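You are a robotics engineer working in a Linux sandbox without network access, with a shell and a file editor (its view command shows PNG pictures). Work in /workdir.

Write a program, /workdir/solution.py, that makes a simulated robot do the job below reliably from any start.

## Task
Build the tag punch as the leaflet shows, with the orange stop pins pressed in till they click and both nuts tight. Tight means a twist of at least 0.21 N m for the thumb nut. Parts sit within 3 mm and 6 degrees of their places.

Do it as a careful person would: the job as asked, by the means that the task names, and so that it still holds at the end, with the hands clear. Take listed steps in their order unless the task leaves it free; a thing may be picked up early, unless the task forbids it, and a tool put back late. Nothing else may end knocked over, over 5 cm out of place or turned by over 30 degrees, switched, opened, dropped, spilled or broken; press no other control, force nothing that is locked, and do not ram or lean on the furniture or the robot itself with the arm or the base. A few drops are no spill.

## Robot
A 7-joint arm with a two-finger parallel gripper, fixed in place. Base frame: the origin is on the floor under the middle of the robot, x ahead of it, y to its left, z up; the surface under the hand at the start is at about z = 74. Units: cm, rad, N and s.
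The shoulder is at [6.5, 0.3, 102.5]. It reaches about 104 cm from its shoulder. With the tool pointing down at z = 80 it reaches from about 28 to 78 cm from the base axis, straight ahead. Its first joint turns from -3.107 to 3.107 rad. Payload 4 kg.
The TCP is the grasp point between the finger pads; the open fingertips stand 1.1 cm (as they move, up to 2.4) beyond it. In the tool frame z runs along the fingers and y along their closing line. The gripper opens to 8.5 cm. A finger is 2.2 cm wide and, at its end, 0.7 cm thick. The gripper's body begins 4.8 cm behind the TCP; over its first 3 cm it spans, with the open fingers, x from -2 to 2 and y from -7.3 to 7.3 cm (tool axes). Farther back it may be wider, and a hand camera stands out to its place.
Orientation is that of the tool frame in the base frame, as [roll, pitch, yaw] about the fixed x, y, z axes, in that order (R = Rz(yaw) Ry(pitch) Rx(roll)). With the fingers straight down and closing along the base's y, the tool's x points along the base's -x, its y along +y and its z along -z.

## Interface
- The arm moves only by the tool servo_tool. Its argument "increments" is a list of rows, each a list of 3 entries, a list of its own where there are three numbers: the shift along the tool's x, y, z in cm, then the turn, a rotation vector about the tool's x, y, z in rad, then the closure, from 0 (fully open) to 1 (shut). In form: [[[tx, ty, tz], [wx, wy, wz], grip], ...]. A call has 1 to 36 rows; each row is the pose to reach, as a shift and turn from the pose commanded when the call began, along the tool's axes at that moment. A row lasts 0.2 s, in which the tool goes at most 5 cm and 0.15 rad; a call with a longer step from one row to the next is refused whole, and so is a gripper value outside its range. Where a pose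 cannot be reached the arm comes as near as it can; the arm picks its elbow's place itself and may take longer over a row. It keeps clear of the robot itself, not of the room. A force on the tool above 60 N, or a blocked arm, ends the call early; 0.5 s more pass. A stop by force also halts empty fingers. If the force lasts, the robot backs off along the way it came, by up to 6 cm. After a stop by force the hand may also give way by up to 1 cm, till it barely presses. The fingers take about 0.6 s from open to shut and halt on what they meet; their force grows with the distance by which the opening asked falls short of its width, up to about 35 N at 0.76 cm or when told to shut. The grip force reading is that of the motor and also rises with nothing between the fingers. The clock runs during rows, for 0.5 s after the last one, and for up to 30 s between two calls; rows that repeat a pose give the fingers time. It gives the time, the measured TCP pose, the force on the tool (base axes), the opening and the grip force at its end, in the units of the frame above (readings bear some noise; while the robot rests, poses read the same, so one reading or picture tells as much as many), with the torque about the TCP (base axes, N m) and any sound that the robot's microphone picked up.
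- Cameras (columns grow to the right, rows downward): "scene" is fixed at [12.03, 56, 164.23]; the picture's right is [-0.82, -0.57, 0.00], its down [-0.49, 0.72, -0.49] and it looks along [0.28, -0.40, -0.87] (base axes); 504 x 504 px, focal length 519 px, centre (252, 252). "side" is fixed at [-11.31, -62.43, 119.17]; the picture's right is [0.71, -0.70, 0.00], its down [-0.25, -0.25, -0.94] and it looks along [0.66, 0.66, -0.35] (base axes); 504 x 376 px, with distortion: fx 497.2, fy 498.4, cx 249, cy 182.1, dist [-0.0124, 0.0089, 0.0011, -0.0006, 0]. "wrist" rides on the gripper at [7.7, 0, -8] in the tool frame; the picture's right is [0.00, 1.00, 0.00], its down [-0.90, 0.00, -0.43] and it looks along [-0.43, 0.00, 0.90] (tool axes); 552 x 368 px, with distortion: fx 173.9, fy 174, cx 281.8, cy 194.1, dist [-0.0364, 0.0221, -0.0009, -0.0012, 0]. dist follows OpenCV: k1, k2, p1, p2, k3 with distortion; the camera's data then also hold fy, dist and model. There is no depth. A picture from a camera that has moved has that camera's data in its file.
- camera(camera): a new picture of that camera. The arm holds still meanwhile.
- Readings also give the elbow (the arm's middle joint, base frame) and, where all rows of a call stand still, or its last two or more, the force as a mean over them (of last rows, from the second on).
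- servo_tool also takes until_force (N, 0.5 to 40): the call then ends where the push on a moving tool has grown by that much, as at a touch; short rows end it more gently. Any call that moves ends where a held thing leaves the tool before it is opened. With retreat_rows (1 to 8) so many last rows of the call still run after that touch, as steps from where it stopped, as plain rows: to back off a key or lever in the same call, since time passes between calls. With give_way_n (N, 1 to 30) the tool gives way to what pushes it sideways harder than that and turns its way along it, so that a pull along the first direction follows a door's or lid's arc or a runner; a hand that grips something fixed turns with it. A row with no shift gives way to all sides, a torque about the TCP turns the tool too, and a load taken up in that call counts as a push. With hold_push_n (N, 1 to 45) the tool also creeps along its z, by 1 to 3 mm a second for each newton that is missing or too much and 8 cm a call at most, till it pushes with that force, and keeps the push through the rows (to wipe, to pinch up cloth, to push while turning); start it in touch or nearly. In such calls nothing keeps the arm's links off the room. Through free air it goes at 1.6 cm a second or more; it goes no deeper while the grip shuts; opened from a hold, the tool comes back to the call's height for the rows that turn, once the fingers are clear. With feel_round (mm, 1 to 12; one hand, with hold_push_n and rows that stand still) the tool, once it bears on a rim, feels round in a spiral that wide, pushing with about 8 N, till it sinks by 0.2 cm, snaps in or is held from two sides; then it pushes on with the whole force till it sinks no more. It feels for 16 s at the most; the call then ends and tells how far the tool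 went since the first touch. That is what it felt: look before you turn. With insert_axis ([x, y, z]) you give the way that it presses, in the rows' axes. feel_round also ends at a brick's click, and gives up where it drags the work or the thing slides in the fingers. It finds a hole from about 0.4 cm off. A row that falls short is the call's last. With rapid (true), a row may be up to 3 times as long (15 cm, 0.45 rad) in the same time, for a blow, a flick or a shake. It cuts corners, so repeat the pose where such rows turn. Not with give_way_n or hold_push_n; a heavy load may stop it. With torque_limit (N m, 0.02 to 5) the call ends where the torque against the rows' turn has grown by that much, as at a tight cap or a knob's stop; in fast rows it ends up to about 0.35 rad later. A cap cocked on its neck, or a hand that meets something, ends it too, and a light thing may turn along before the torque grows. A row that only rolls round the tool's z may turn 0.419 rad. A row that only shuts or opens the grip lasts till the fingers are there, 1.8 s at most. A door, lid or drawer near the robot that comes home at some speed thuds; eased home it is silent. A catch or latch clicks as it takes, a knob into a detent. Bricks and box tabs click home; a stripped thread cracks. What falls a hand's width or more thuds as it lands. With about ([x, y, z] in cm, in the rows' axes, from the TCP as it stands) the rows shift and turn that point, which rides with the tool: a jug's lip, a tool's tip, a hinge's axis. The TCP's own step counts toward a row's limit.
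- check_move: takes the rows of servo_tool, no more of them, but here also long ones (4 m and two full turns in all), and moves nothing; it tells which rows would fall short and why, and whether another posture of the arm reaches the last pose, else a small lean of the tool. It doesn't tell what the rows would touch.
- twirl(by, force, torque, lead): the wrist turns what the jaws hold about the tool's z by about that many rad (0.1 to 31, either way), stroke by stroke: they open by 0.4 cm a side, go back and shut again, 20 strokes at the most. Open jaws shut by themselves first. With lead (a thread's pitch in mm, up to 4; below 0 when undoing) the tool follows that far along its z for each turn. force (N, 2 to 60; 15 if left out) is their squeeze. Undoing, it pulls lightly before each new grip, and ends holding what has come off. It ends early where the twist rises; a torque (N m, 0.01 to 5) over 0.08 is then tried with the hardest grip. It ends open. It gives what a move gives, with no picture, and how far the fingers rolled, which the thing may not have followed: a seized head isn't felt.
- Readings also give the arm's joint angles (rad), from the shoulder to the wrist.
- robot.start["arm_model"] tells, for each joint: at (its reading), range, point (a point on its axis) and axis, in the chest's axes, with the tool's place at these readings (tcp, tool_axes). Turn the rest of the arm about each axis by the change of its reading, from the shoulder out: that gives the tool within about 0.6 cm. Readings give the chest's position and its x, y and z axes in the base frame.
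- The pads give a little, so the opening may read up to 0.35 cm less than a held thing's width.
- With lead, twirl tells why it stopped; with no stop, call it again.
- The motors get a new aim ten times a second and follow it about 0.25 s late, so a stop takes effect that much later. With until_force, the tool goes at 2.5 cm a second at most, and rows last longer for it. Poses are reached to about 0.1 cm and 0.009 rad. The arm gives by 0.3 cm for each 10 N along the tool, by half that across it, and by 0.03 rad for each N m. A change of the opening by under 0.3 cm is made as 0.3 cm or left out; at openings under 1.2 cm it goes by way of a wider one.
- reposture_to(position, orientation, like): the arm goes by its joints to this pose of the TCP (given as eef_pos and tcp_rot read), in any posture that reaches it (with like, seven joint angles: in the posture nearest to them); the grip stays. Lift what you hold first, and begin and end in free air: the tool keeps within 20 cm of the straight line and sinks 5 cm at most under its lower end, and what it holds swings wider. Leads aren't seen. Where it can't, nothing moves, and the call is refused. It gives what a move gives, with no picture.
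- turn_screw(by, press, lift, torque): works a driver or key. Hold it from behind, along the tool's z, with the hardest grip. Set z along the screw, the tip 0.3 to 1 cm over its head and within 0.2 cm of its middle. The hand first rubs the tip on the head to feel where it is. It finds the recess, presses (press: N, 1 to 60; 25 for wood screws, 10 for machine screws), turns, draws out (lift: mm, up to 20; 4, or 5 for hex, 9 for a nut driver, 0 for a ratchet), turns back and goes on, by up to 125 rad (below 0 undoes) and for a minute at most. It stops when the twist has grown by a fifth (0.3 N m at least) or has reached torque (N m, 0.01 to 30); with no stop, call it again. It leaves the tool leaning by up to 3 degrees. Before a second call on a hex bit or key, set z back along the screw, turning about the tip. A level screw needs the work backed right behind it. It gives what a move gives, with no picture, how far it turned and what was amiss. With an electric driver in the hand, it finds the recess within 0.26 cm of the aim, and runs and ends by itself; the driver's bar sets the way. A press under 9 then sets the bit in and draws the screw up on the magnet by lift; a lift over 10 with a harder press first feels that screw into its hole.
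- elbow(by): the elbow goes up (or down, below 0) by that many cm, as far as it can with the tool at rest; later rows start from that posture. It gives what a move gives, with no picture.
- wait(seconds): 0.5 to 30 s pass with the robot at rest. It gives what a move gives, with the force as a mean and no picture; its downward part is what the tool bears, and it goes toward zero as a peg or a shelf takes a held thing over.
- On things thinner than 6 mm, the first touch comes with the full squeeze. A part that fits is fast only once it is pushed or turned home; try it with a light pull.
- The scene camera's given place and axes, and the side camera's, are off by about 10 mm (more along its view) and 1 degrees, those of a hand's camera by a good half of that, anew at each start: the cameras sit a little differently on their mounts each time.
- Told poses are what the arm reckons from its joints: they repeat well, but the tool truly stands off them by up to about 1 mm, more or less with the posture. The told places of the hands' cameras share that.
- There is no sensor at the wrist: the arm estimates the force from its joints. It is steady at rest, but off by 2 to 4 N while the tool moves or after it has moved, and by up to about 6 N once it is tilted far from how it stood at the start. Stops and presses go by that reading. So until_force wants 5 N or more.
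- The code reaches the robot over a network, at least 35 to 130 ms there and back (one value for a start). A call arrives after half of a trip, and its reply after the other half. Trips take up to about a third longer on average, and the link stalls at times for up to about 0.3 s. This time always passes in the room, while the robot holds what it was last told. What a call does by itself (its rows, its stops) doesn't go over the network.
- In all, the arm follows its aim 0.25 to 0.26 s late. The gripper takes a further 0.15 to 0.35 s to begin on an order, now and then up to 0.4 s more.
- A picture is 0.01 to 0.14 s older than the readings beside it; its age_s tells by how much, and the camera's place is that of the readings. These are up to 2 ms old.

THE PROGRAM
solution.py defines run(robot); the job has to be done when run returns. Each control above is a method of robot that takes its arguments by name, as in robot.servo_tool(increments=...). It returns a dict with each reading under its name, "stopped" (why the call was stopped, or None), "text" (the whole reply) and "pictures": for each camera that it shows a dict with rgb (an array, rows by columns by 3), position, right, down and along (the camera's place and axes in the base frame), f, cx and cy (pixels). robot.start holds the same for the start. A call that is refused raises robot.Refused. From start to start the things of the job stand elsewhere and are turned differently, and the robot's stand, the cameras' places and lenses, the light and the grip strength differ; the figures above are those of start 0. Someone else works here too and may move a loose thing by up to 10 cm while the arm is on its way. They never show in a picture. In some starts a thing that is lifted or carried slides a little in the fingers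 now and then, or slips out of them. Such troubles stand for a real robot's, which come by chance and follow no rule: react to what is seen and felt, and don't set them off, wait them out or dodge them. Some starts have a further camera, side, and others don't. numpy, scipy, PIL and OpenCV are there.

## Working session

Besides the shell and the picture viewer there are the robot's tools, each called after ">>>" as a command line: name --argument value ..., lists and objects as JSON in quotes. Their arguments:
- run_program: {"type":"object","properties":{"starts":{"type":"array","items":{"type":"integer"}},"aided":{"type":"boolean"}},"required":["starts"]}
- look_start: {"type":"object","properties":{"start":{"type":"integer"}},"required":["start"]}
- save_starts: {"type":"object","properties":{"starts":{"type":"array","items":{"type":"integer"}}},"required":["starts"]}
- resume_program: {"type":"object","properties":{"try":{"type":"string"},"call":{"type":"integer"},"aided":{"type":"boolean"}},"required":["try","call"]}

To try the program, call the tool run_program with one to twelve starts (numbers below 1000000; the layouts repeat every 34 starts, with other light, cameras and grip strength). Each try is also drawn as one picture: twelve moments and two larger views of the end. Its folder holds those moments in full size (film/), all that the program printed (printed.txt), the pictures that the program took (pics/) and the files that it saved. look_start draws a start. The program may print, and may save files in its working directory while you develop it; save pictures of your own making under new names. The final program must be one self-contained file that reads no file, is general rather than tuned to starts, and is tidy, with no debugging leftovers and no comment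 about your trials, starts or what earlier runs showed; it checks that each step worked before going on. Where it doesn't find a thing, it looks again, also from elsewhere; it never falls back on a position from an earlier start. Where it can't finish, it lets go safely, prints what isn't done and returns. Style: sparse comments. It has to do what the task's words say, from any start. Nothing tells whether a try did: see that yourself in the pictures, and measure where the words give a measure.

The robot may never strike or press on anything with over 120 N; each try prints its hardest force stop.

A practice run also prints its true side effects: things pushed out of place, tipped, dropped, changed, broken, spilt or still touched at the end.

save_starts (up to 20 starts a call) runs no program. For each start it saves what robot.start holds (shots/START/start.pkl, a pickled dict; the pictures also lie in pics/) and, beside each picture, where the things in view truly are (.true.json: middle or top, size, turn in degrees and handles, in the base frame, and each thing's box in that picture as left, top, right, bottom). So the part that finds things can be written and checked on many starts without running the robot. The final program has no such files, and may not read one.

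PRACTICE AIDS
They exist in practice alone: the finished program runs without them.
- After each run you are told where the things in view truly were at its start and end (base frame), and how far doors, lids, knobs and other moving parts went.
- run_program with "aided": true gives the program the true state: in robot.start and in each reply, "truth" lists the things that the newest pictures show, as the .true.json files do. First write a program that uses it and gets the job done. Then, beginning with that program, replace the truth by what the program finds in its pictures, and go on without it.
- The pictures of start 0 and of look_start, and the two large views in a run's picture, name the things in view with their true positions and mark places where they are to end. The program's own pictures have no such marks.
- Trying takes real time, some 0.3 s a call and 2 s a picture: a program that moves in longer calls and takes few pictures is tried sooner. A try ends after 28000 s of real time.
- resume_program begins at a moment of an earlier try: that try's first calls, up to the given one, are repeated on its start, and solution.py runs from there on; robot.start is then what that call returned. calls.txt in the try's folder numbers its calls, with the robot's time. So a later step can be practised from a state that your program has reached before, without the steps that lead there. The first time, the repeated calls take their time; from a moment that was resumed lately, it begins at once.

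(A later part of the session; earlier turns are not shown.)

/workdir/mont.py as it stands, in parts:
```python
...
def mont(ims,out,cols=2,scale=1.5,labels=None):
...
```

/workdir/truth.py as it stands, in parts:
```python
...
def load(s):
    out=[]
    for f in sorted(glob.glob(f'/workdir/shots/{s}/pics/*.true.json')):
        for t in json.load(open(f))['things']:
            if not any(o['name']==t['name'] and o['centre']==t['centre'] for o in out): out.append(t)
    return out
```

View /workdir/v/leaf.png

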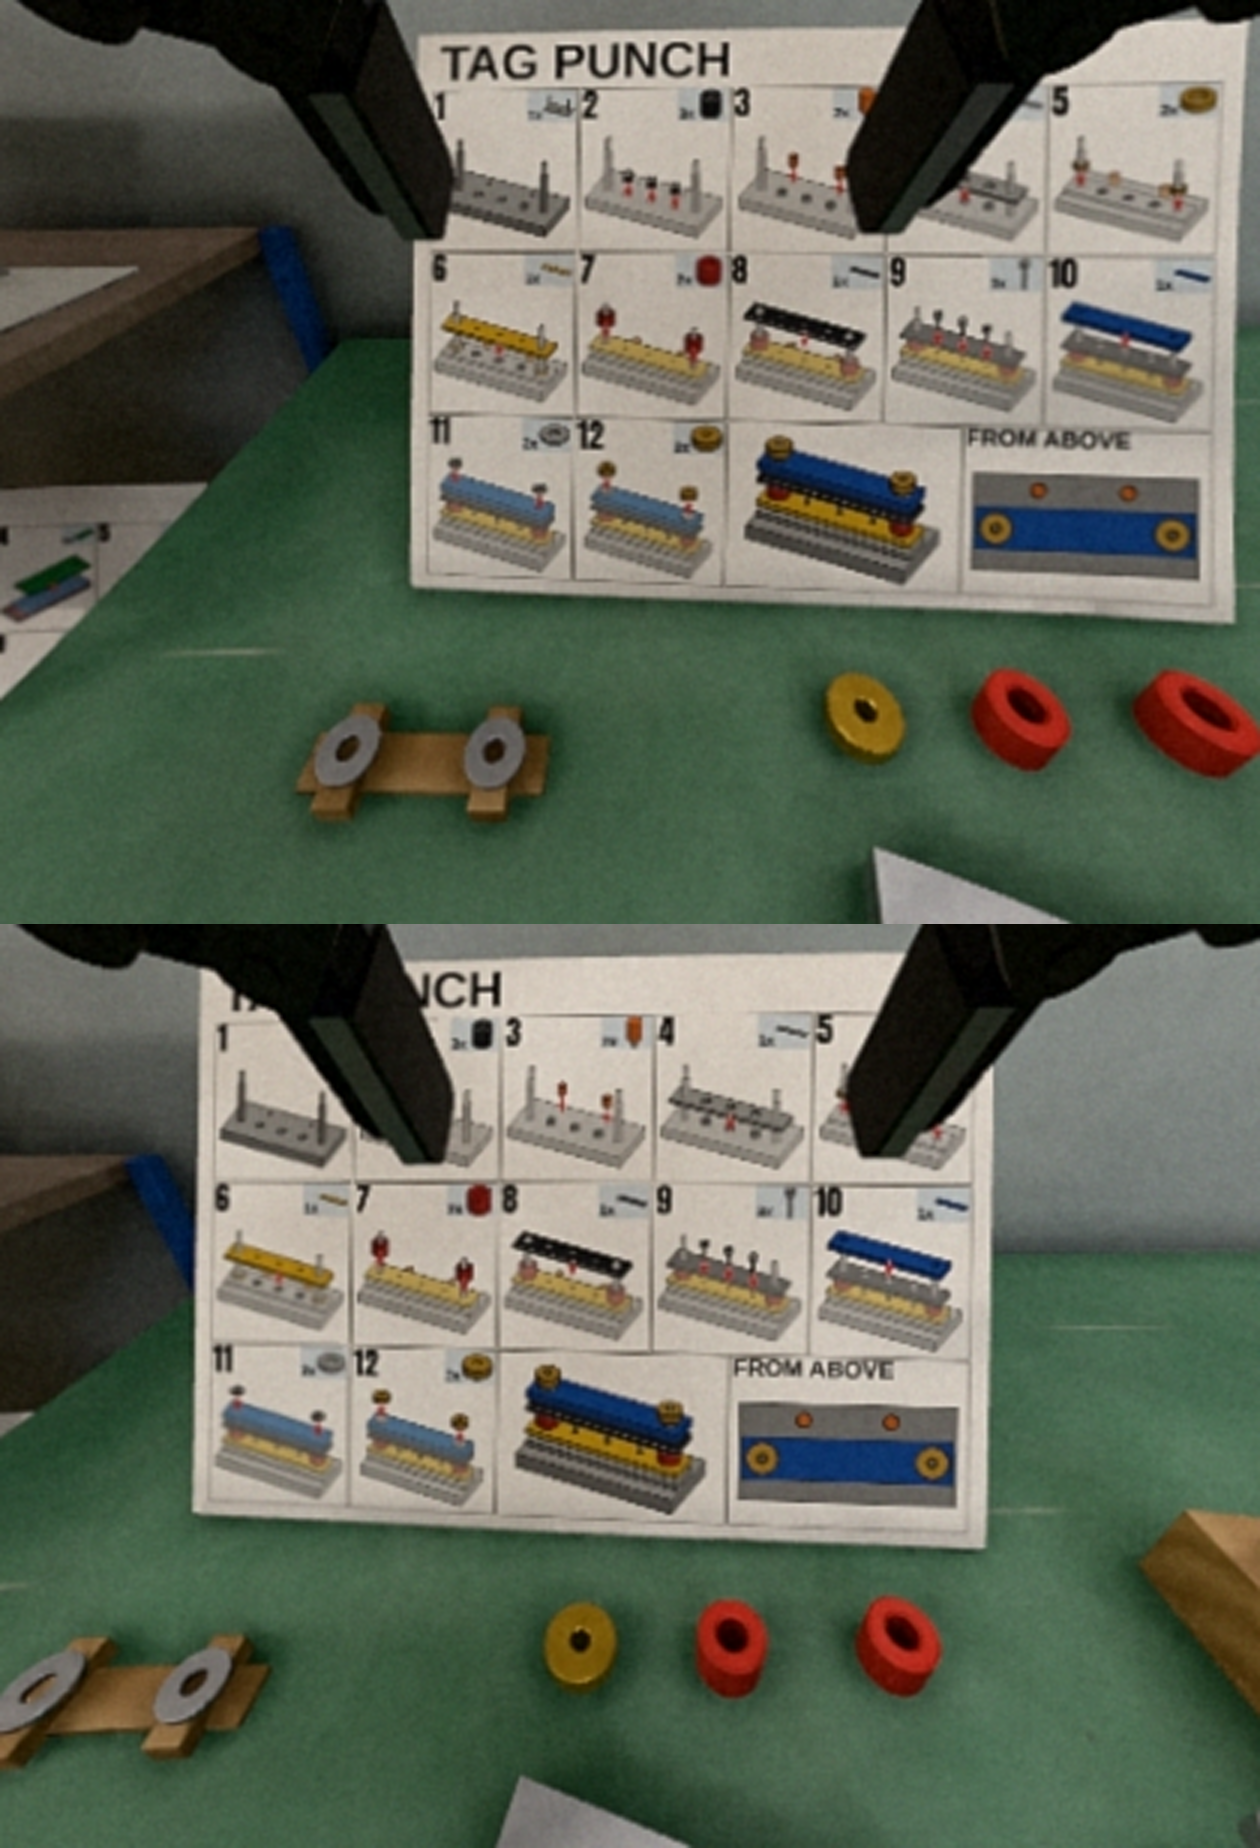

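View /workdir/v/o.png

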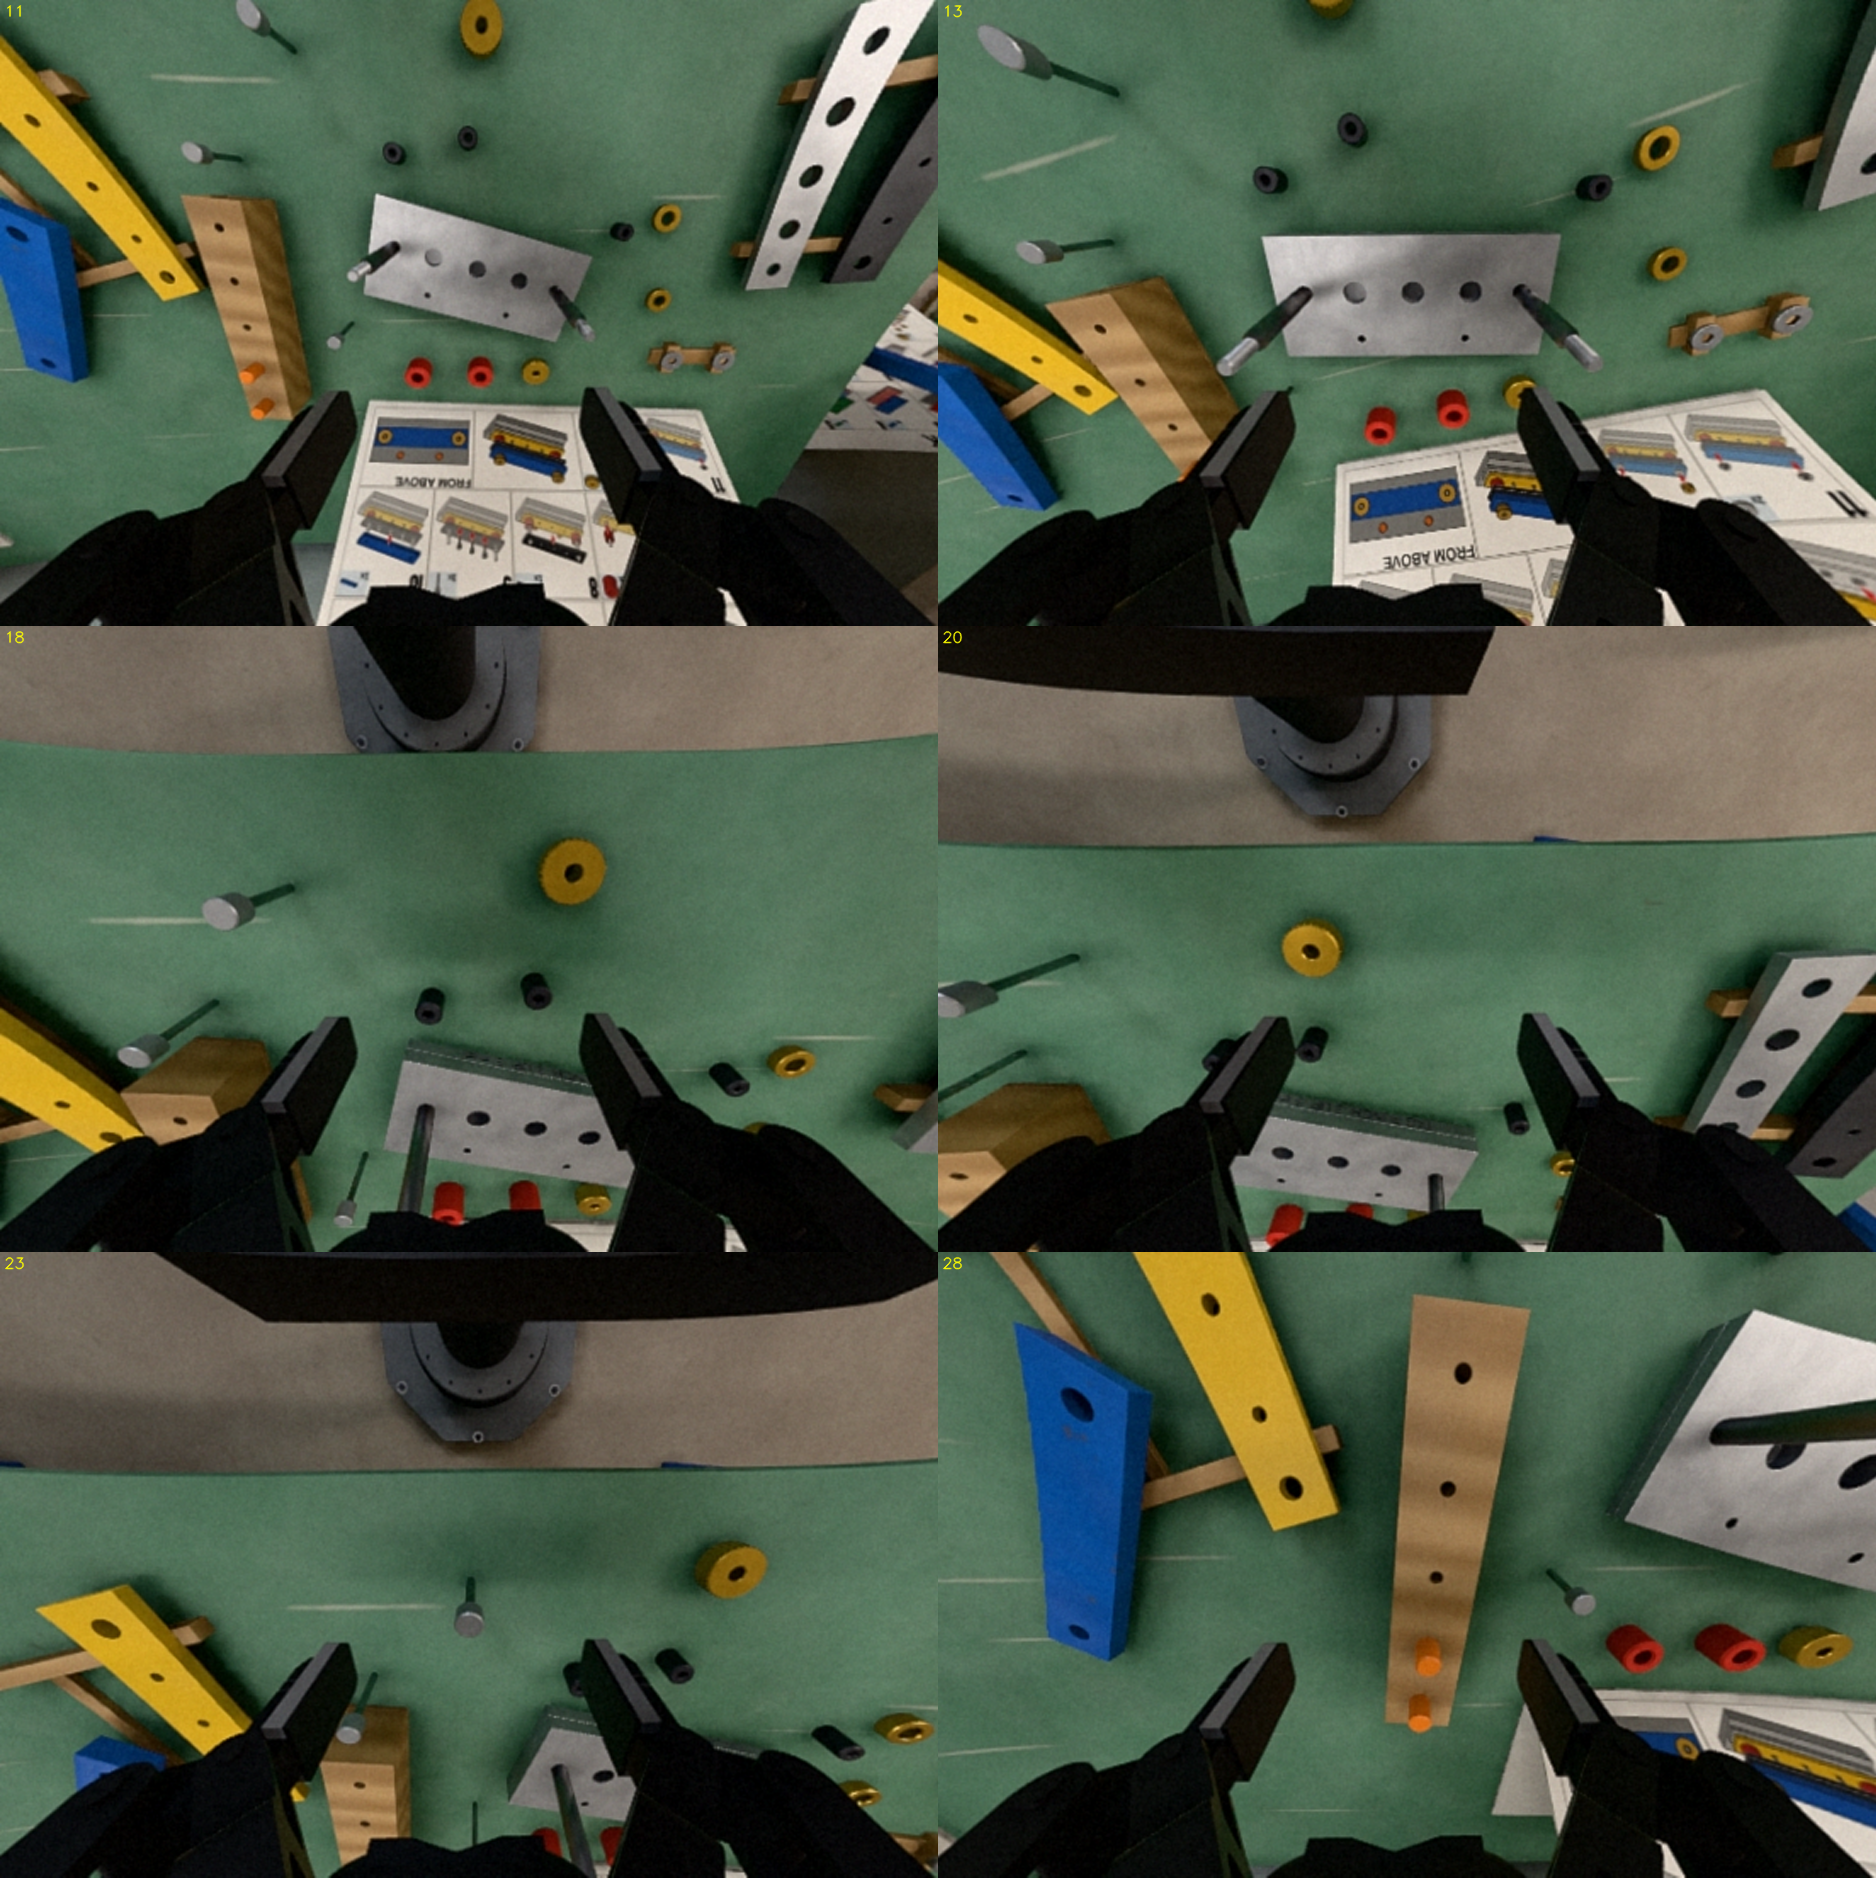

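```bash
cd /workdir; cat > xlib.py <<'E'
import numpy as np, pickle, time, os
from scipy.spatial.transform import Rotation as Rot
from scipy.optimize import least_squares
def down(yaw, pitch=0.0, roll=0.0):
    return Rot.from_euler('z', yaw).as_matrix() @ np.diag([-1.,1,-1]) @ Rot.from_euler('yx', [pitch,roll]).as_matrix()
class Kin:
    def __init__(s,st):
        m=st['arm_model']; s.at=np.array(m['at']); s.pt=np.array(m['point']); s.ax=np.array(m['axis']); s.ax/=np.linalg.norm(s.ax,axis=1)[:,None]
        s.tcp=np.array(m['tcp']); s.R=np.array(m['tool_axes']).T; s.o=np.array(st['chest position']); s.rng=np.array(m['range'])
    def fk(s,q):
        R=np.eye(3); t=np.zeros(3)
        Rs=Rot.from_rotvec(s.ax*(np.array(q)-s.at)[:,None]).as_matrix()
        for Ri,p in zip(Rs,s.pt):
            t=t+R@(p-Ri@p); R=R@Ri
        return R@s.tcp+t+s.o, R@s.R
    def ik(s,p,R):
        az=np.arctan2(p[1],p[0]-6); yaw=np.arctan2(-R[1,0],-R[0,0])
        q7=(yaw-az)%(2*np.pi)-np.pi
        q0=np.array([az,.5,0,1.4,0,1.24,np.clip(q7,-3,3)])
        def f(q):
            a,B=s.fk(q); return np.r_[a-p,30*Rot.from_matrix(B@R.T).as_rotvec(),q[2]*.3]
        r=least_squares(f,q0,bounds=(s.rng[:,0]+.02,s.rng[:,1]-.02),max_nfev=40)
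        return r.x,np.linalg.norm(r.fun[:6])
class A:
    def __init__(s, robot):
        s.r=robot; s.last=robot.start; s.g=1-robot.start['opening']/8.5; s.g=min(1,max(0,s.g)); s.log=[]
        s.p,s.R=s.pose()
        s.k=Kin(pickle.load(open('/workdir/shots/0/start.pkl','rb')))
    def pose(s):
        return np.array(s.last['eef_pos']), Rot.from_euler('xyz', s.last['tcp_rot']).as_matrix()
    def rep(s,tag,t):
        q,Q=s.pose(); L=s.last
        print(tag,np.round(s.p,2),'err',np.round(q-s.p,2),np.round(Rot.from_matrix(s.R.T@Q).as_rotvec(),3),L['stopped'],'t',L['t'],'F',L['wrist_force'],'o',L['opening'],L['gripper_force'],'q',np.round(L['joint angles'],2),round(time.time()-t,1))
    def go(s,p,R=None,g=None,v=3.0,hold=0,**kw):
        if R is None: R=s.R
        if g is not None: s.g=g
        d=s.R.T@(np.array(p)-s.p); w=Rot.from_matrix(s.R.T@R).as_rotvec()
        n=int(max(1,np.ceil(np.linalg.norm(d)/v),np.ceil(np.linalg.norm(w)/0.14)))
        rows=[[list(d*min(k,n)/n),list(w*min(k,n)/n),s.g] for k in range(1,n+1+hold)]
        t=time.time()
        s.last=s.r.servo_tool(increments=rows,**kw)
        s.p,s.R=np.array(p,float),R
        s.rep('go',t)
        if s.last['stopped'] or kw: print('   ',s.last['text'].replace('\n',' | '))
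        if s.last['stopped']: s.p,s.R=s.pose()
    def jump(s,p,R):
        t=time.time(); q,e=s.k.ik(np.array(p,float),R)
        try: s.last=s.r.reposture_to(position=list(map(float,p)),orientation=list(Rot.from_matrix(R).as_euler('xyz')),like=list(q))
        except s.r.Refused as ex:
            print('refused',p,ex); return False
        s.p,s.R=np.array(p,float),R
        s.rep('jump',t); print('    like',np.round(q,2),round(e,2)); return True
    def wait(s,sec):
        t=time.time(); s.last=s.r.wait(seconds=sec); s.rep('wait',t)
    def shot(s,cam='wrist',tag=''):
        r=s.r.camera(camera=cam); s.log.append(dict(tag=tag,cam=cam,pic=r['pictures'][cam],last={k:v for k,v in s.last.items() if k!='pictures'}))
        print('shot',len(s.log)-1,tag,list(r))
        return r
    def save(s): pickle.dump(s.log,open('log.pkl','wb'))
E
cat > solution.py <<'E'
import sys; sys.path.insert(0,'/workdir')
from xlib import *
def run(robot):
    a=A(robot)
    try:
        a.jump([45,12,104],down(np.pi)); print(a.last['text'])
        a.wait(1); a.wait(2)
        for i in range(3):
            e=a.p-a.pose()[0]; print('corr',e)
            a.go(a.p+[0.03,0,0])
        a.go(a.p+[0,0.05,0]); a.go(a.p+[0,0.05,0]); a.go(a.p+[0,0,0.05]); a.go(a.p+[0,0,0.05]); a.go(a.p,down(np.pi+.005)); a.go(a.p,down(np.pi+.005,.005)); a.go(a.p,down(np.pi+.005,.01)); a.wait(2)
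        c=np.array([47.1,12.1,76])
        for yaw,pitch,roll,h,off in [(1.3,0,0,90,0),(1.3,0,0,90,4),(2.0,0,0,90,2),(2.86,0,0,90,0),(2.86,0,0,90,5),(2.86,0,0,98,3),(2.86,0.4,0,94,-3),(2.86,-0.35,0,94,8),(2.86,0,.4,95,3),(2.86,0,-.4,95,3),(3.7,0,0,90,2),(4.43,0,0,90,0),(4.43,0,0,90,4),(5.4,0,0,90,3),(6.0,0,0,90,3)]:
            R=down(yaw,pitch,roll); p=c-down(yaw)[:,0]*off; p[2]=h
            p[:2]-=(R[:,2]*(h-76))[:2]*(roll!=0)
            a.go(p,R,hold=2); a.shot(tag='base')
        a.go([47,12,102],down(5.0))
        sc=robot.start['pictures']['scene']
        p=sc['position']+sc['along']*38+sc['down']*6; print(p)
        for g in (0,0.72):
          for ang in (0,np.pi/2):
            z=sc['down']; x=np.cos(ang)*sc['right']+np.sin(ang)*sc['along']
            R=np.array([x,np.cross(z,x),z]).T
            a.go(a.p,g=g)
            if a.jump(p,R): a.shot('scene',tag='grip')
        a.jump([35,20,105],down(np.pi))
        a.jump([30,26,95],down(2.3))
        for g in (0,0.4,0.55,0.7,0.85,1.0):
            a.go([30,26,77.5],g=g); a.wait(1); a.shot(tag='fing')
            a.go([30,26,74.5],v=.1,until_force=5); a.wait(1)
            a.go([30,26,77.5])
        a.go([30,26,95])
    finally: a.save()
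E
```

```text
(no output)
```

>>> run_program --starts '[0]'

```text
start 0: the program ran to its end; ended at 180 s after 96 calls; force stops 0; side effects: none; picture: runs/005_start0/film.png
truly, at the start (base frame, cm): punch base middle [47.1, 12.1, 80.1], turned -106.0 degrees; die plate middle [39.1, 40.4, 75.6], turned 3.0 degrees; stripper plate middle [39.2, -19.3, 75.6], turned 15.0 degrees; punch plate middle [38.7, 48.2, 75.6], turned 3.0 degrees; head plate middle [49.6, -29.8, 75.6], turned -31.0 degrees; die button middle [43.4, 25.9, 74.9], turned -74.0 degrees; hole punch middle [29.9, -1.4, 76.4], turned -9.0 degrees; die button middle [36.8, 5.5, 74.9], turned -19.0 degrees; hole punch middle [36.9, -8.1, 76.4], turned -45.0 degrees; die button middle [35.8, 11.7, 74.9], turned 170.0 degrees; hole punch middle [52.7, -1.5, 76.4], turned 91.0 degrees; spacer collar middle [42.3, 30.1, 74.4], turned -177.0 degrees; rubber spring middle [58.5, 5.4, 75.2], turned -40.0 degrees; washer middle [57.6, 40.2, 75.3], turned -91.0 degrees; spacer collar middle [50.4, 31.3, 74.4], turned 1.0 degrees; rubber spring middle [58.5, 12.4, 75.2], turned -116.0 degrees
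truly, at the end (base frame, cm): punch base middle [47.1, 12.1, 80.1], turned -106.0 degrees; die plate middle [39.1, 40.4, 75.6], turned 3.0 degrees; stripper plate middle [39.2, -19.3, 75.6], turned 15.0 degrees; punch plate middle [38.7, 48.2, 75.6], turned 3.0 degrees; head plate middle [49.6, -29.8, 75.6], turned -31.0 degrees; die button middle [43.4, 25.9, 74.9], turned -74.0 degrees; hole punch middle [29.9, -1.4, 76.4], turned -9.0 degrees; die button middle [36.8, 5.5, 74.9], turned -19.0 degrees; hole punch middle [36.9, -8.1, 76.4], turned -45.0 degrees; die button middle [35.8, 11.7, 74.9], turned 170.0 degrees; hole punch middle [52.7, -1.5, 76.4], turned 91.0 degrees; spacer collar middle [42.3, 30.1, 74.4], turned -177.0 degrees; rubber spring middle [58.5, 5.4, 75.2], turned -40.0 degrees; washer middle [57.6, 40.2, 75.3], turned -91.0 degrees; spacer collar middle [50.4, 31.3, 74.4], turned 1.0 degrees; rubber spring middle [58.5, 12.4, 75.2], turned -116.0 degrees
ce: 0.2 | joint angles: [0.834, 0.616, 0.014, 2.166, -0.012, 0.356, -1.649] | elbow: [22.7, 17.69, 136.78] | joints allow a turn about the tool's z of: [2.618, -5.934] | chest position: [0.01, 0.01, 102.46] | chest axes: [[1.0, 0.0, 0.0], [0.0, 1.0, 0.0], [0.0, 0.0, 1.0]] | stopped in row 13: the force on the tool changed by as much as was asked; the commanded pose now lies on the row's line, as far along as the tool got
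wait [30.02 26.03 76.42] err [0.02 0.01 0.  ] [ 0.002  0.    -0.   ] None t 168.4 F [0.4, 0.1, 2.7] o 1.25 0.1 q [ 0.83  0.62  0.01  2.17 -0.01  0.36 -1.65] 2.1
go [30.  26.  77.5] err [-0.07 -0.05 -0.02] [ 0.002  0.    -0.   ] None t 169.2 F [-0.1, -0.3, -0.1] o 1.25 0.1 q [ 0.84  0.59  0.02  2.17 -0.01  0.39 -1.65] 0.8
go [30.  26.  77.5] err [-0.06 -0.04 -0.03] [ 0.002  0.    -0.   ] None t 170.5 F [-0.1, -0.1, 0.0] o 0.0 25.5 q [ 0.84  0.59  0.02  2.17 -0.01  0.39 -1.65] 1.5
wait [30.  26.  77.5] err [-0.06 -0.04 -0.03] [ 0.002  0.    -0.   ] None t 172.1 F [-0.2, 0.0, -0.1] o 0.0 25.3 q [ 0.84  0.59  0.02  2.17 -0.01  0.39 -1.65] 2.2
shot 24 fing ['stopped', 'text', 'taken', 'pictures']
go [30.  26.  74.5] err [-0.03 -0.06  1.86] [ 0.002  0.    -0.   ] stopped in row 13: the force on the tool changed by as much as was asked; the commanded pose now lies on the row's line, as far along as the tool got t 175.4 F [-2.1, -1.7, 2.1] o 0.0 25.2 q [ 0.84  0.62  0.02  2.17 -0.02  0.35 -1.65] 4.2
    t: 175.4 | eef_pos: [29.97, 25.94, 76.36] | tcp_rot: [-3.138, -0.003, -0.838] | wrist_force: [-2.1, -1.7, 2.1] | ft_torque: [0.27, -0.29, 0.16] | opening: 0.0 | gripper_force: 25.2 | joint angles: [0.836, 0.616, 0.016, 2.171, -0.016, 0.353, -1.648] | elbow: [22.7, 17.71, 136.81] | joints allow a turn about the tool's z of: [2.618, -5.934] | chest position: [0.01, 0.01, 102.46] | chest axes: [[1.0, 0.0, 0.0], [0.0, 1.0, 0.0], [0.0, 0.0, 1.0]] | stopped in row 13: the force on the tool changed by as much as was asked; the commanded pose now lies on the row's line, as far along as the tool got
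wait [29.97 25.94 76.36] err [0.01 0.01 0.  ] [0. 0. 0.] None t 177.1 F [-1.7, -1.6, 2.1] o 0.0 25.4 q [ 0.84  0.62  0.02  2.17 -0.02  0.35 -1.65] 1.8
go [30.  26.  77.5] err [0.04 0.   0.02] [-0.     0.     0.001] None t 177.9 F [-0.7, 0.3, -0.1] o 0.0 25.3 q [ 0.84  0.59  0.02  2.16 -0.02  0.39 -1.65] 0.9
go [30. 26. 95.] err [ 0.06 -0.01  0.06] [ 0.002 -0.    -0.   ] None t 179.7 F [-0.4, 1.0, 1.0] o 0.0 25.3 q [ 0.86  0.22  0.04  1.94 -0.    0.97 -1.65] 2.5
```

```bash
cd /workdir; grep -v '^shot\|^    t:' runs/005_start0/printed.txt | sed 's/stopped in row.*got/STOP/' | cut -c1-190; python3 -c "
import pickle,mont
L=pickle.load(open('runs/005_start0/log.pkl','rb'))
mont.mont([l['pic']['rgb'][...,::-1].copy() for l in L if l['tag']=='grip'],'v/o.png',2,1.6)
"
```

```text
jump [ 45.  12. 104.] err [-0.02  0.03  0.  ] [0.001 0.002 0.002] None t 8.8 F [-0.4, -0.3, 0.9] o 8.5 0.0 q [ 0.3   0.25  0.    1.59 -0.    1.3  -0.3 ] 5.6
    like [ 0.3   0.25 -0.    1.59  0.    1.3  -0.3 ] 0.0
t: 8.8
eef_pos: [44.98, 12.03, 104.0]
tcp_rot: [-3.141, -0.002, -0.002]
wrist_force: [-0.4, -0.3, 0.9]
ft_torque: [0.11, -0.16, 0.0]
opening: 8.5
gripper_force: 0.0
joint angles: [0.3, 0.25, 0.005, 1.588, -0.002, 1.302, -0.297]
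elbow: [16.11, 2.58, 143.21]
chest position: [0.01, 0.01, 102.46]
chest axes: [[1.0, 0.0, 0.0], [0.0, 1.0, 0.0], [0.0, 0.0, 1.0]]
wait [ 45.  12. 104.] err [-0.02  0.02  0.02] [0.001 0.002 0.002] None t 10.4 F [-0.5, -0.1, 0.9] o 8.5 0.0 q [ 0.3   0.25  0.    1.59 -0.    1.3  -0.3 ] 1.2
wait [ 45.  12. 104.] err [-0.02  0.02  0.01] [0.001 0.002 0.002] None t 13.1 F [-0.6, 0.0, 0.7] o 8.5 0.0 q [ 0.3   0.25  0.    1.59 -0.    1.3  -0.3 ] 2.0
corr [ 0.02 -0.02 -0.01]
go [ 45.03  12.   104.  ] err [-0.05  0.02  0.02] [0.001 0.002 0.002] None t 13.9 F [-0.5, -0.2, 0.8] o 8.5 0.0 q [ 0.3   0.25  0.    1.59 -0.    1.3  -0.3 ] 0.5
corr [ 0.05 -0.02 -0.02]
go [ 45.06  12.   104.  ] err [-0.02 -0.06  0.04] [0.001 0.002 0.002] None t 14.8 F [-1.5, -0.4, 0.8] o 8.5 0.0 q [ 0.3   0.25  0.    1.59 -0.    1.3  -0.29] 0.6
corr [ 0.02  0.06 -0.04]
go [ 45.09  12.   104.  ] err [-0.05 -0.06  0.02] [0.001 0.002 0.002] None t 15.6 F [-1.6, -0.4, 1.0] o 8.5 0.1 q [ 0.3   0.25  0.    1.59 -0.    1.3  -0.29] 0.5
go [ 45.09  12.05 104.  ] err [ 0.05 -0.04  0.01] [0.001 0.002 0.002] None t 16.4 F [-2.4, -0.4, 0.5] o 8.5 0.0 q [ 0.3   0.25  0.    1.58 -0.    1.3  -0.3 ] 0.8
go [ 45.09  12.1  104.  ] err [-0.02 -0.   -0.01] [ 0.001  0.002 -0.   ] None t 17.2 F [-2.0, -1.0, 0.4] o 8.5 0.1 q [ 0.3   0.25  0.    1.58 -0.    1.3  -0.3 ] 0.8
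go [ 45.09  12.1  104.05] err [-0.02 -0.01 -0.05] [0.001 0.002 0.002] None t 18.1 F [-2.0, -0.9, 0.4] o 8.5 0.0 q [ 0.3   0.25  0.    1.58 -0.    1.3  -0.3 ] 0.8
go [ 45.09  12.1  104.1 ] err [-0.01  0.01 -0.01] [0.001 0.002 0.002] None t 18.9 F [-2.3, -0.4, -0.2] o 8.5 0.0 q [ 0.3   0.25  0.    1.58 -0.    1.31 -0.3 ] 0.8
go [ 45.09  12.1  104.1 ] err [-0.02  0.01 -0.01] [ 0.     0.002 -0.004] None t 19.8 F [-2.7, -1.6, -0.1] o 8.5 0.1 q [ 0.3   0.25  0.    1.58  0.    1.31 -0.29] 0.9
go [ 45.09  12.1  104.1 ] err [-0.02  0.01 -0.01] [ 0.    -0.003 -0.002] None t 20.6 F [-2.5, -1.6, 0.0] o 8.5 0.0 q [ 0.3   0.25  0.    1.58  0.    1.31 -0.29] 1.0
go [ 45.09  12.1  104.1 ] err [-0.04 -0.   -0.04] [-0.002 -0.001 -0.002] None t 21.6 F [-2.3, -0.4, 1.3] o 8.5 0.0 q [ 0.3   0.25  0.    1.59  0.    1.3  -0.29] 1.1
wait [ 45.09  12.1  104.1 ] err [-0.04 -0.    0.  ] [-0.002 -0.001 -0.002] None t 24.2 F [-2.4, -0.4, 1.2] o 8.5 0.0 q [ 0.3   0.25  0.    1.59  0.    1.3  -0.29] 1.4
go [47.1 12.1 90. ] err [ 0.05  0.01 -0.02] [-0.     0.002 -0.001] None t 28.1 F [-0.7, -0.6, 2.7] o 8.5 0.0 q [ 0.53  0.46  0.35  1.8  -0.19  0.92 -1.94] 2.1
go [48.17 15.95 90.  ] err [ 0.    0.06 -0.05] [-0.     0.002 -0.001] None t 29.6 F [-1.4, -1.6, 1.3] o 8.5 0.1 q [ 0.6   0.5   0.34  1.73 -0.2   0.95 -2.02] 1.1
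go [46.27 13.92 90.  ] err [0.   0.04 0.03] [ 0.002 -0.    -0.003] None t 31.8 F [0.4, 0.5, 2.5] o 8.5 0.1 q [ 0.45  0.44  0.17  1.81 -0.09  0.9  -1.38] 2.6
go [47.1 12.1 90. ] err [-0.02 -0.01  0.03] [0.001 0.002 0.001] None t 34.3 F [-1.8, 2.4, 3.3] o 8.5 0.0 q [ 0.26  0.45 -0.04  1.79  0.02  0.9  -0.59] 2.5
go [42.3  13.49 90.  ] err [-0.05  0.02  0.  ] [0.    0.002 0.002] None t 35.9 F [0.0, 0.1, 1.6] o 8.5 0.0 q [ 0.32  0.37 -0.04  1.93  0.02  0.85 -0.66] 1.0
go [44.22 12.93 98.  ] err [-0.01 -0.05  0.06] [0.    0.002 0.002] None t 37.7 F [-0.3, 0.6, 0.7] o 8.5 0.0 q [ 0.29  0.29 -0.04  1.73  0.01  1.12 -0.62] 1.2
go [49.98 11.27 94.  ] err [-0.03  0.03 -0.02] [0.003 0.001 0.   ] None t 39.4 F [-1.6, -0.9, 2.3] o 8.5 0.0 q [ 0.49  0.28  0.08  2.    0.42  0.59 -1.01] 0.9
go [39.42 14.32 94.  ] err [-0.01 -0.02 -0.01] [ 0.     0.003 -0.003] None t 41.8 F [-0.2, -0.8, 1.4] o 8.5 0.0 q [ 0.18  0.46 -0.11  1.68 -0.14  1.3  -0.5 ] 2.1
go [42.16  5.83 95.  ] err [-0.   -0.02  0.01] [-0.    -0.001  0.003] None t 43.8 F [-0.6, 1.0, 1.5] o 8.5 0.0 q [-0.35  0.23 -0.2   2.04 -0.46  0.88  0.16] 1.5
go [46.27 20.04 95.  ] err [-0.01  0.04  0.02] [-0.002 -0.001  0.001] None t 46.5 F [-0.3, -1.6, -0.4] o 8.5 0.0 q [ 0.66  0.64  0.07  1.35  0.21  1.48 -0.94] 2.5
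go [45.4  11.04 90.  ] err [0.02 0.03 0.07] [-0.002  0.005  0.003] None t 49.1 F [-0.5, -0.1, 0.5] o 8.5 0.0 q [ 0.07  0.43 -0.28  1.85  0.15  0.88  0.14] 2.1
go [47.1 12.1 90. ] err [-0.03  0.03  0.  ] [-0.004 -0.002  0.   ] None t 51.4 F [-1.9, -1.2, -1.1] o 8.5 0.0 q [-0.03  0.49 -0.45  1.78  0.26  0.93  0.75] 1.8
go [45.99  8.26 90.  ] err [-0.05  0.02  0.04] [-0.004 -0.     0.   ] None t 53.0 F [-0.6, 2.5, -0.1] o 8.5 0.0 q [-0.13  0.45 -0.46  1.85  0.25  0.9   0.84] 1.2
go [49.    9.78 90.  ] err [ 0.04  0.02 -0.01] [-0.002 -0.002  0.   ] None t 55.5 F [-1.4, -0.3, -0.4] o 8.5 0.0 q [-0.24  0.58 -0.69  1.73  0.43  0.99  1.64] 1.5
go [49.98 11.26 90.  ] err [-0.02 -0.03 -0.03] [-0.002  0.    -0.001] None t 57.7 F [-0.6, 0.2, 0.5] o 8.5 0.0 q [-0.28  0.65 -0.84  1.69  0.55  1.05  2.12] 1.8
go [ 47.  12. 102.] err [ 0.02 -0.03 -0.01] [ 0.001 -0.004  0.005] None t 60.1 F [-0.7, 0.4, -0.4] o 8.5 0.0 q [-0.19  0.39 -0.68  1.56  0.25  1.29  1.33] 2.3
[ 19.6144  44.9412 128.17  ]
go [ 47.  12. 102.] err [0.02 0.   0.  ] [ 0.002 -0.003  0.001] None t 60.9 F [-0.6, 0.0, 0.1] o 8.5 0.1 q [-0.19  0.39 -0.68  1.55  0.25  1.29  1.33] 0.8
jump [ 19.61  44.94 128.17] err [0.01 0.01 0.06] [0.005 0.002 0.   ] None t 66.6 F [-0.5, 0.9, 1.3] o 8.5 0.1 q [-0.05  0.22 -0.91  1.45 -0.87  1.35  3.03] 5.5
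    like [-0.04  0.21 -0.89  1.45 -0.88  1.36  3.03] 0.03
go [ 19.61  44.94 128.17] err [0.05 0.01 0.04] [0.004 0.001 0.002] None t 67.6 F [-0.7, 0.9, 1.4] o 8.5 0.1 q [-0.05  0.22 -0.91  1.45 -0.87  1.35  3.03] 0.7
jump [ 19.61  44.94 128.17] err [-0.01  0.01  0.03] [0.001 0.    0.003] None t 81.7 F [-1.5, 0.8, -0.5] o 8.5 0.1 q [ 0.63  0.13 -0.04  1.47 -1.05  1.5  -1.58] 8.9
    like [ 0.66  0.13 -0.    1.47 -1.06  1.5  -1.58] 0.0
go [ 19.61  44.94 128.17] err [0.02 0.02 0.01] [-0.001  0.     0.003] None t 83.2 F [-1.4, 0.9, -0.7] o 2.42 0.0 q [ 0.63  0.13 -0.04  1.47 -1.05  1.5  -1.58] 1.4
jump [ 19.61  44.94 128.17] err [ 0.03 -0.    0.01] [ 0.002 -0.004 -0.001] None t 97.3 F [-0.8, 0.4, 2.9] o 2.42 0.0 q [-0.02  0.2  -0.86  1.45 -0.89  1.36  3.04] 9.8
    like [-0.04  0.21 -0.89  1.45 -0.88  1.36  3.03] 0.03
go [ 19.61  44.94 128.17] err [0.01 0.01 0.01] [ 0.002 -0.003  0.   ] None t 98.2 F [-1.1, 0.3, 2.6] o 2.42 0.0 q [-0.02  0.2  -0.86  1.45 -0.89  1.36  3.04] 0.9
jump [ 19.61  44.94 128.17] err [-0.01  0.05  0.05] [ 0.002  0.    -0.001] None t 112.3 F [-2.3, -0.3, 2.4] o 2.42 0.0 q [ 0.62  0.13 -0.05  1.47 -1.05  1.49 -1.58] 12.6
    like [ 0.66  0.13 -0.    1.47 -1.06  1.5  -1.58] 0.0
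jump [ 35.  20. 105.] err [-0.01 -0.02 -0.01] [-0.004 -0.002  0.002] None t 116.3 F [-1.8, 0.1, 1.7] o 2.42 0.1 q [ 0.58  0.12 -0.03  1.72  0.    1.31 -0.61] 3.8
    like [ 0.6   0.12 -0.    1.72  0.    1.3  -0.6 ] 0.0
jump [30. 26. 95.] err [0.02 0.01 0.  ] [-0.002 -0.003 -0.002] None t 120.3 F [0.6, -1.3, 2.6] o 2.42 0.1 q [ 0.8   0.22 -0.02  1.94 -0.    0.98 -1.66] 3.3
    like [ 0.82  0.22 -0.    1.94  0.    0.98 -1.66] 0.0
go [30.  26.  77.5] err [-0.04  0.01 -0.04] [ 0.     0.003 -0.004] None t 122.8 F [0.0, 0.3, 2.1] o 8.5 0.0 q [ 0.83  0.59  0.    2.16  0.01  0.39 -1.67] 2.8
wait [30.  26.  77.5] err [-0.03  0.01 -0.03] [ 0.     0.003 -0.004] None t 124.5 F [0.1, 0.4, 2.0] o 8.5 0.0 q [ 0.83  0.59  0.    2.16  0.01  0.39 -1.67] 1.0
go [30.  26.  74.5] err [-0.03  0.04  0.56] [ 0.     0.003 -0.002] STOP t 130.5 F [-0.1, -0.8, 3.9] o 8.5 0.3 q [ 0.83  0.65  0.    2.17  0.    0.32 -1.67] 6.1
wait [29.97 26.04 75.06] err [0.01 0.02 0.  ] [0. 0. 0.] None t 132.2 F [0.1, -0.7, 3.9] o 8.5 0.0 q [ 0.83  0.65  0.    2.17  0.    0.32 -1.67] 1.9
go [30.  26.  77.5] err [ 0.06 -0.06  0.03] [ 0.001 -0.    -0.002] None t 133.0 F [-0.9, 2.0, 0.9] o 8.5 0.1 q [ 0.83  0.59  0.    2.16  0.    0.39 -1.66] 0.9
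go [30.  26.  77.5] err [ 0.07 -0.04  0.04] [ 0.001 -0.    -0.002] None t 134.4 F [-1.0, 1.9, 1.0] o 5.11 0.1 q [ 0.83  0.59  0.    2.16  0.    0.39 -1.66] 1.4
wait [30.  26.  77.5] err [ 0.07 -0.05  0.04] [ 0.001 -0.    -0.002] None t 136.0 F [-1.2, 1.8, 1.0] o 5.11 0.0 q [ 0.83  0.59  0.    2.16  0.    0.39 -1.66] 1.2
go [30.  26.  74.5] err [ 0.05 -0.02  1.55] [ 0.    -0.    -0.002] STOP t 140.4 F [-0.3, -0.3, 1.4] o 5.11 0.2 q [ 0.83  0.63  0.    2.17  0.    0.35 -1.66] 4.2
wait [30.05 25.98 76.05] err [0.01 0.02 0.01] [ 0.001 -0.     0.   ] None t 142.0 F [-0.5, -0.3, 1.2] o 5.11 0.0 q [ 0.83  0.63  0.    2.17  0.    0.35 -1.66] 1.5
go [30.  26.  77.5] err [-0.05 -0.06  0.06] [ 0.001 -0.     0.   ] None t 142.8 F [0.4, 1.6, -0.2] o 5.11 0.2 q [ 0.83  0.58  0.01  2.16 -0.    0.39 -1.66] 0.6
go [30.  26.  77.5] err [-0.04 -0.04  0.05] [ 0.001 -0.     0.   ] None t 144.0 F [0.5, 1.3, 0.1] o 3.82 0.1 q [ 0.83  0.58  0.01  2.16 -0.    0.39 -1.66] 0.9
wait [30.  26.  77.5] err [-0.04 -0.04  0.04] [ 0.001 -0.     0.   ] None t 145.6 F [0.6, 1.5, 0.0] o 3.82 0.2 q [ 0.83  0.58  0.01  2.16 -0.    0.39 -1.66] 1.7
go [30.  26.  74.5] err [ 0.   -0.02  1.76] [ 0.001 -0.     0.   ] STOP t 149.3 F [-1.2, 1.1, 3.4] o 3.82 0.0 q [ 0.83  0.62  0.01  2.17 -0.    0.35 -1.66] 3.1
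wait [30.   25.98 76.26] err [0.01 0.   0.01] [0. 0. 0.] None t 151.0 F [-1.2, 1.2, 3.2] o 3.82 0.0 q [ 0.83  0.62  0.01  2.17 -0.    0.35 -1.66] 1.5
go [30.  26.  77.5] err [-0.03 -0.07  0.03] [0. 0. 0.] None t 151.8 F [-1.4, -0.2, 0.7] o 3.82 0.2 q [ 0.83  0.59  0.01  2.16 -0.01  0.39 -1.66] 1.0
go [30.  26.  77.5] err [-0.02 -0.06  0.01] [0. 0. 0.] None t 153.0 F [-1.3, -0.1, 1.0] o 2.54 0.1 q [ 0.83  0.59  0.01  2.16 -0.01  0.39 -1.66] 0.8
wait [30.  26.  77.5] err [-0.02 -0.06  0.01] [0. 0. 0.] None t 154.7 F [-1.4, -0.1, 1.0] o 2.54 0.0 q [ 0.83  0.59  0.01  2.16 -0.01  0.39 -1.66] 1.3
go [30.  26.  74.5] err [-0.01 -0.01  1.86] [0. 0. 0.] STOP t 158.1 F [-1.0, 0.3, 3.5] o 2.54 0.0 q [ 0.83  0.62  0.01  2.17 -0.01  0.35 -1.65] 3.3
wait [29.99 25.99 76.36] err [0. 0. 0.] [0. 0. 0.] None t 159.7 F [-1.1, 0.4, 3.2] o 2.54 0.0 q [ 0.83  0.62  0.01  2.17 -0.01  0.35 -1.65] 2.0
go [30.  26.  77.5] err [-0.02 -0.03  0.03] [ 0.002  0.    -0.   ] None t 160.6 F [-1.4, 0.2, 0.9] o 2.54 0.1 q [ 0.83  0.58  0.01  2.16 -0.01  0.39 -1.65] 1.0
go [30.  26.  77.5] err [-0.02 -0.03  0.02] [ 0.002  0.    -0.   ] None t 161.8 F [-1.4, -0.1, 0.8] o 1.25 0.2 q [ 0.83  0.59  0.01  2.16 -0.01  0.39 -1.65] 1.4
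wait [30.  26.  77.5] err [-0.02 -0.03  0.02] [0. 0. 0.] None t 163.4 F [-1.5, 0.0, 0.7] o 1.25 0.1 q [ 0.83  0.59  0.01  2.16 -0.01  0.39 -1.65] 1.5
go [30.  26.  74.5] err [0.02 0.03 1.92] [0. 0. 0.] STOP t 166.8 F [0.1, 0.0, 3.0] o 1.25 0.2 q [ 0.83  0.62  0.01  2.17 -0.01  0.36 -1.65] 3.2
wait [30.02 26.03 76.42] err [0.02 0.01 0.  ] [ 0.002  0.    -0.   ] None t 168.4 F [0.4, 0.1, 2.7] o 1.25 0.1 q [ 0.83  0.62  0.01  2.17 -0.01  0.36 -1.65] 2.1
go [30.  26.  77.5] err [-0.07 -0.05 -0.02] [ 0.002  0.    -0.   ] None t 169.2 F [-0.1, -0.3, -0.1] o 1.25 0.1 q [ 0.84  0.59  0.02  2.17 -0.01  0.39 -1.65] 0.8
go [30.  26.  77.5] err [-0.06 -0.04 -0.03] [ 0.002  0.    -0.   ] None t 170.5 F [-0.1, -0.1, 0.0] o 0.0 25.5 q [ 0.84  0.59  0.02  2.17 -0.01  0.39 -1.65] 1.5
wait [30.  26.  77.5] err [-0.06 -0.04 -0.03] [ 0.002  0.    -0.   ] None t 172.1 F [-0.2, 0.0, -0.1] o 0.0 25.3 q [ 0.84  0.59  0.02  2.17 -0.01  0.39 -1.65] 2.2
go [30.  26.  74.5] err [-0.03 -0.06  1.86] [ 0.002  0.    -0.   ] STOP t 175.4 F [-2.1, -1.7, 2.1] o 0.0 25.2 q [ 0.84  0.62  0.02  2.17 -0.02  0.35 -1.65] 4.2
wait [29.97 25.94 76.36] err [0.01 0.01 0.  ] [0. 0. 0.] None t 177.1 F [-1.7, -1.6, 2.1] o 0.0 25.4 q [ 0.84  0.62  0.02  2.17 -0.02  0.35 -1.65] 1.8
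go [30.  26.  77.5] err [0.04 0.   0.02] [-0.     0.     0.001] None t 177.9 F [-0.7, 0.3, -0.1] o 0.0 25.3 q [ 0.84  0.59  0.02  2.16 -0.02  0.39 -1.65] 0.9
go [30. 26. 95.] err [ 0.06 -0.01  0.06] [ 0.002 -0.    -0.   ] None t 179.7 F [-0.4, 1.0, 1.0] o 0.0 25.3 q [ 0.86  0.22  0.04  1.94 -0.    0.97 -1.65] 2.5
```

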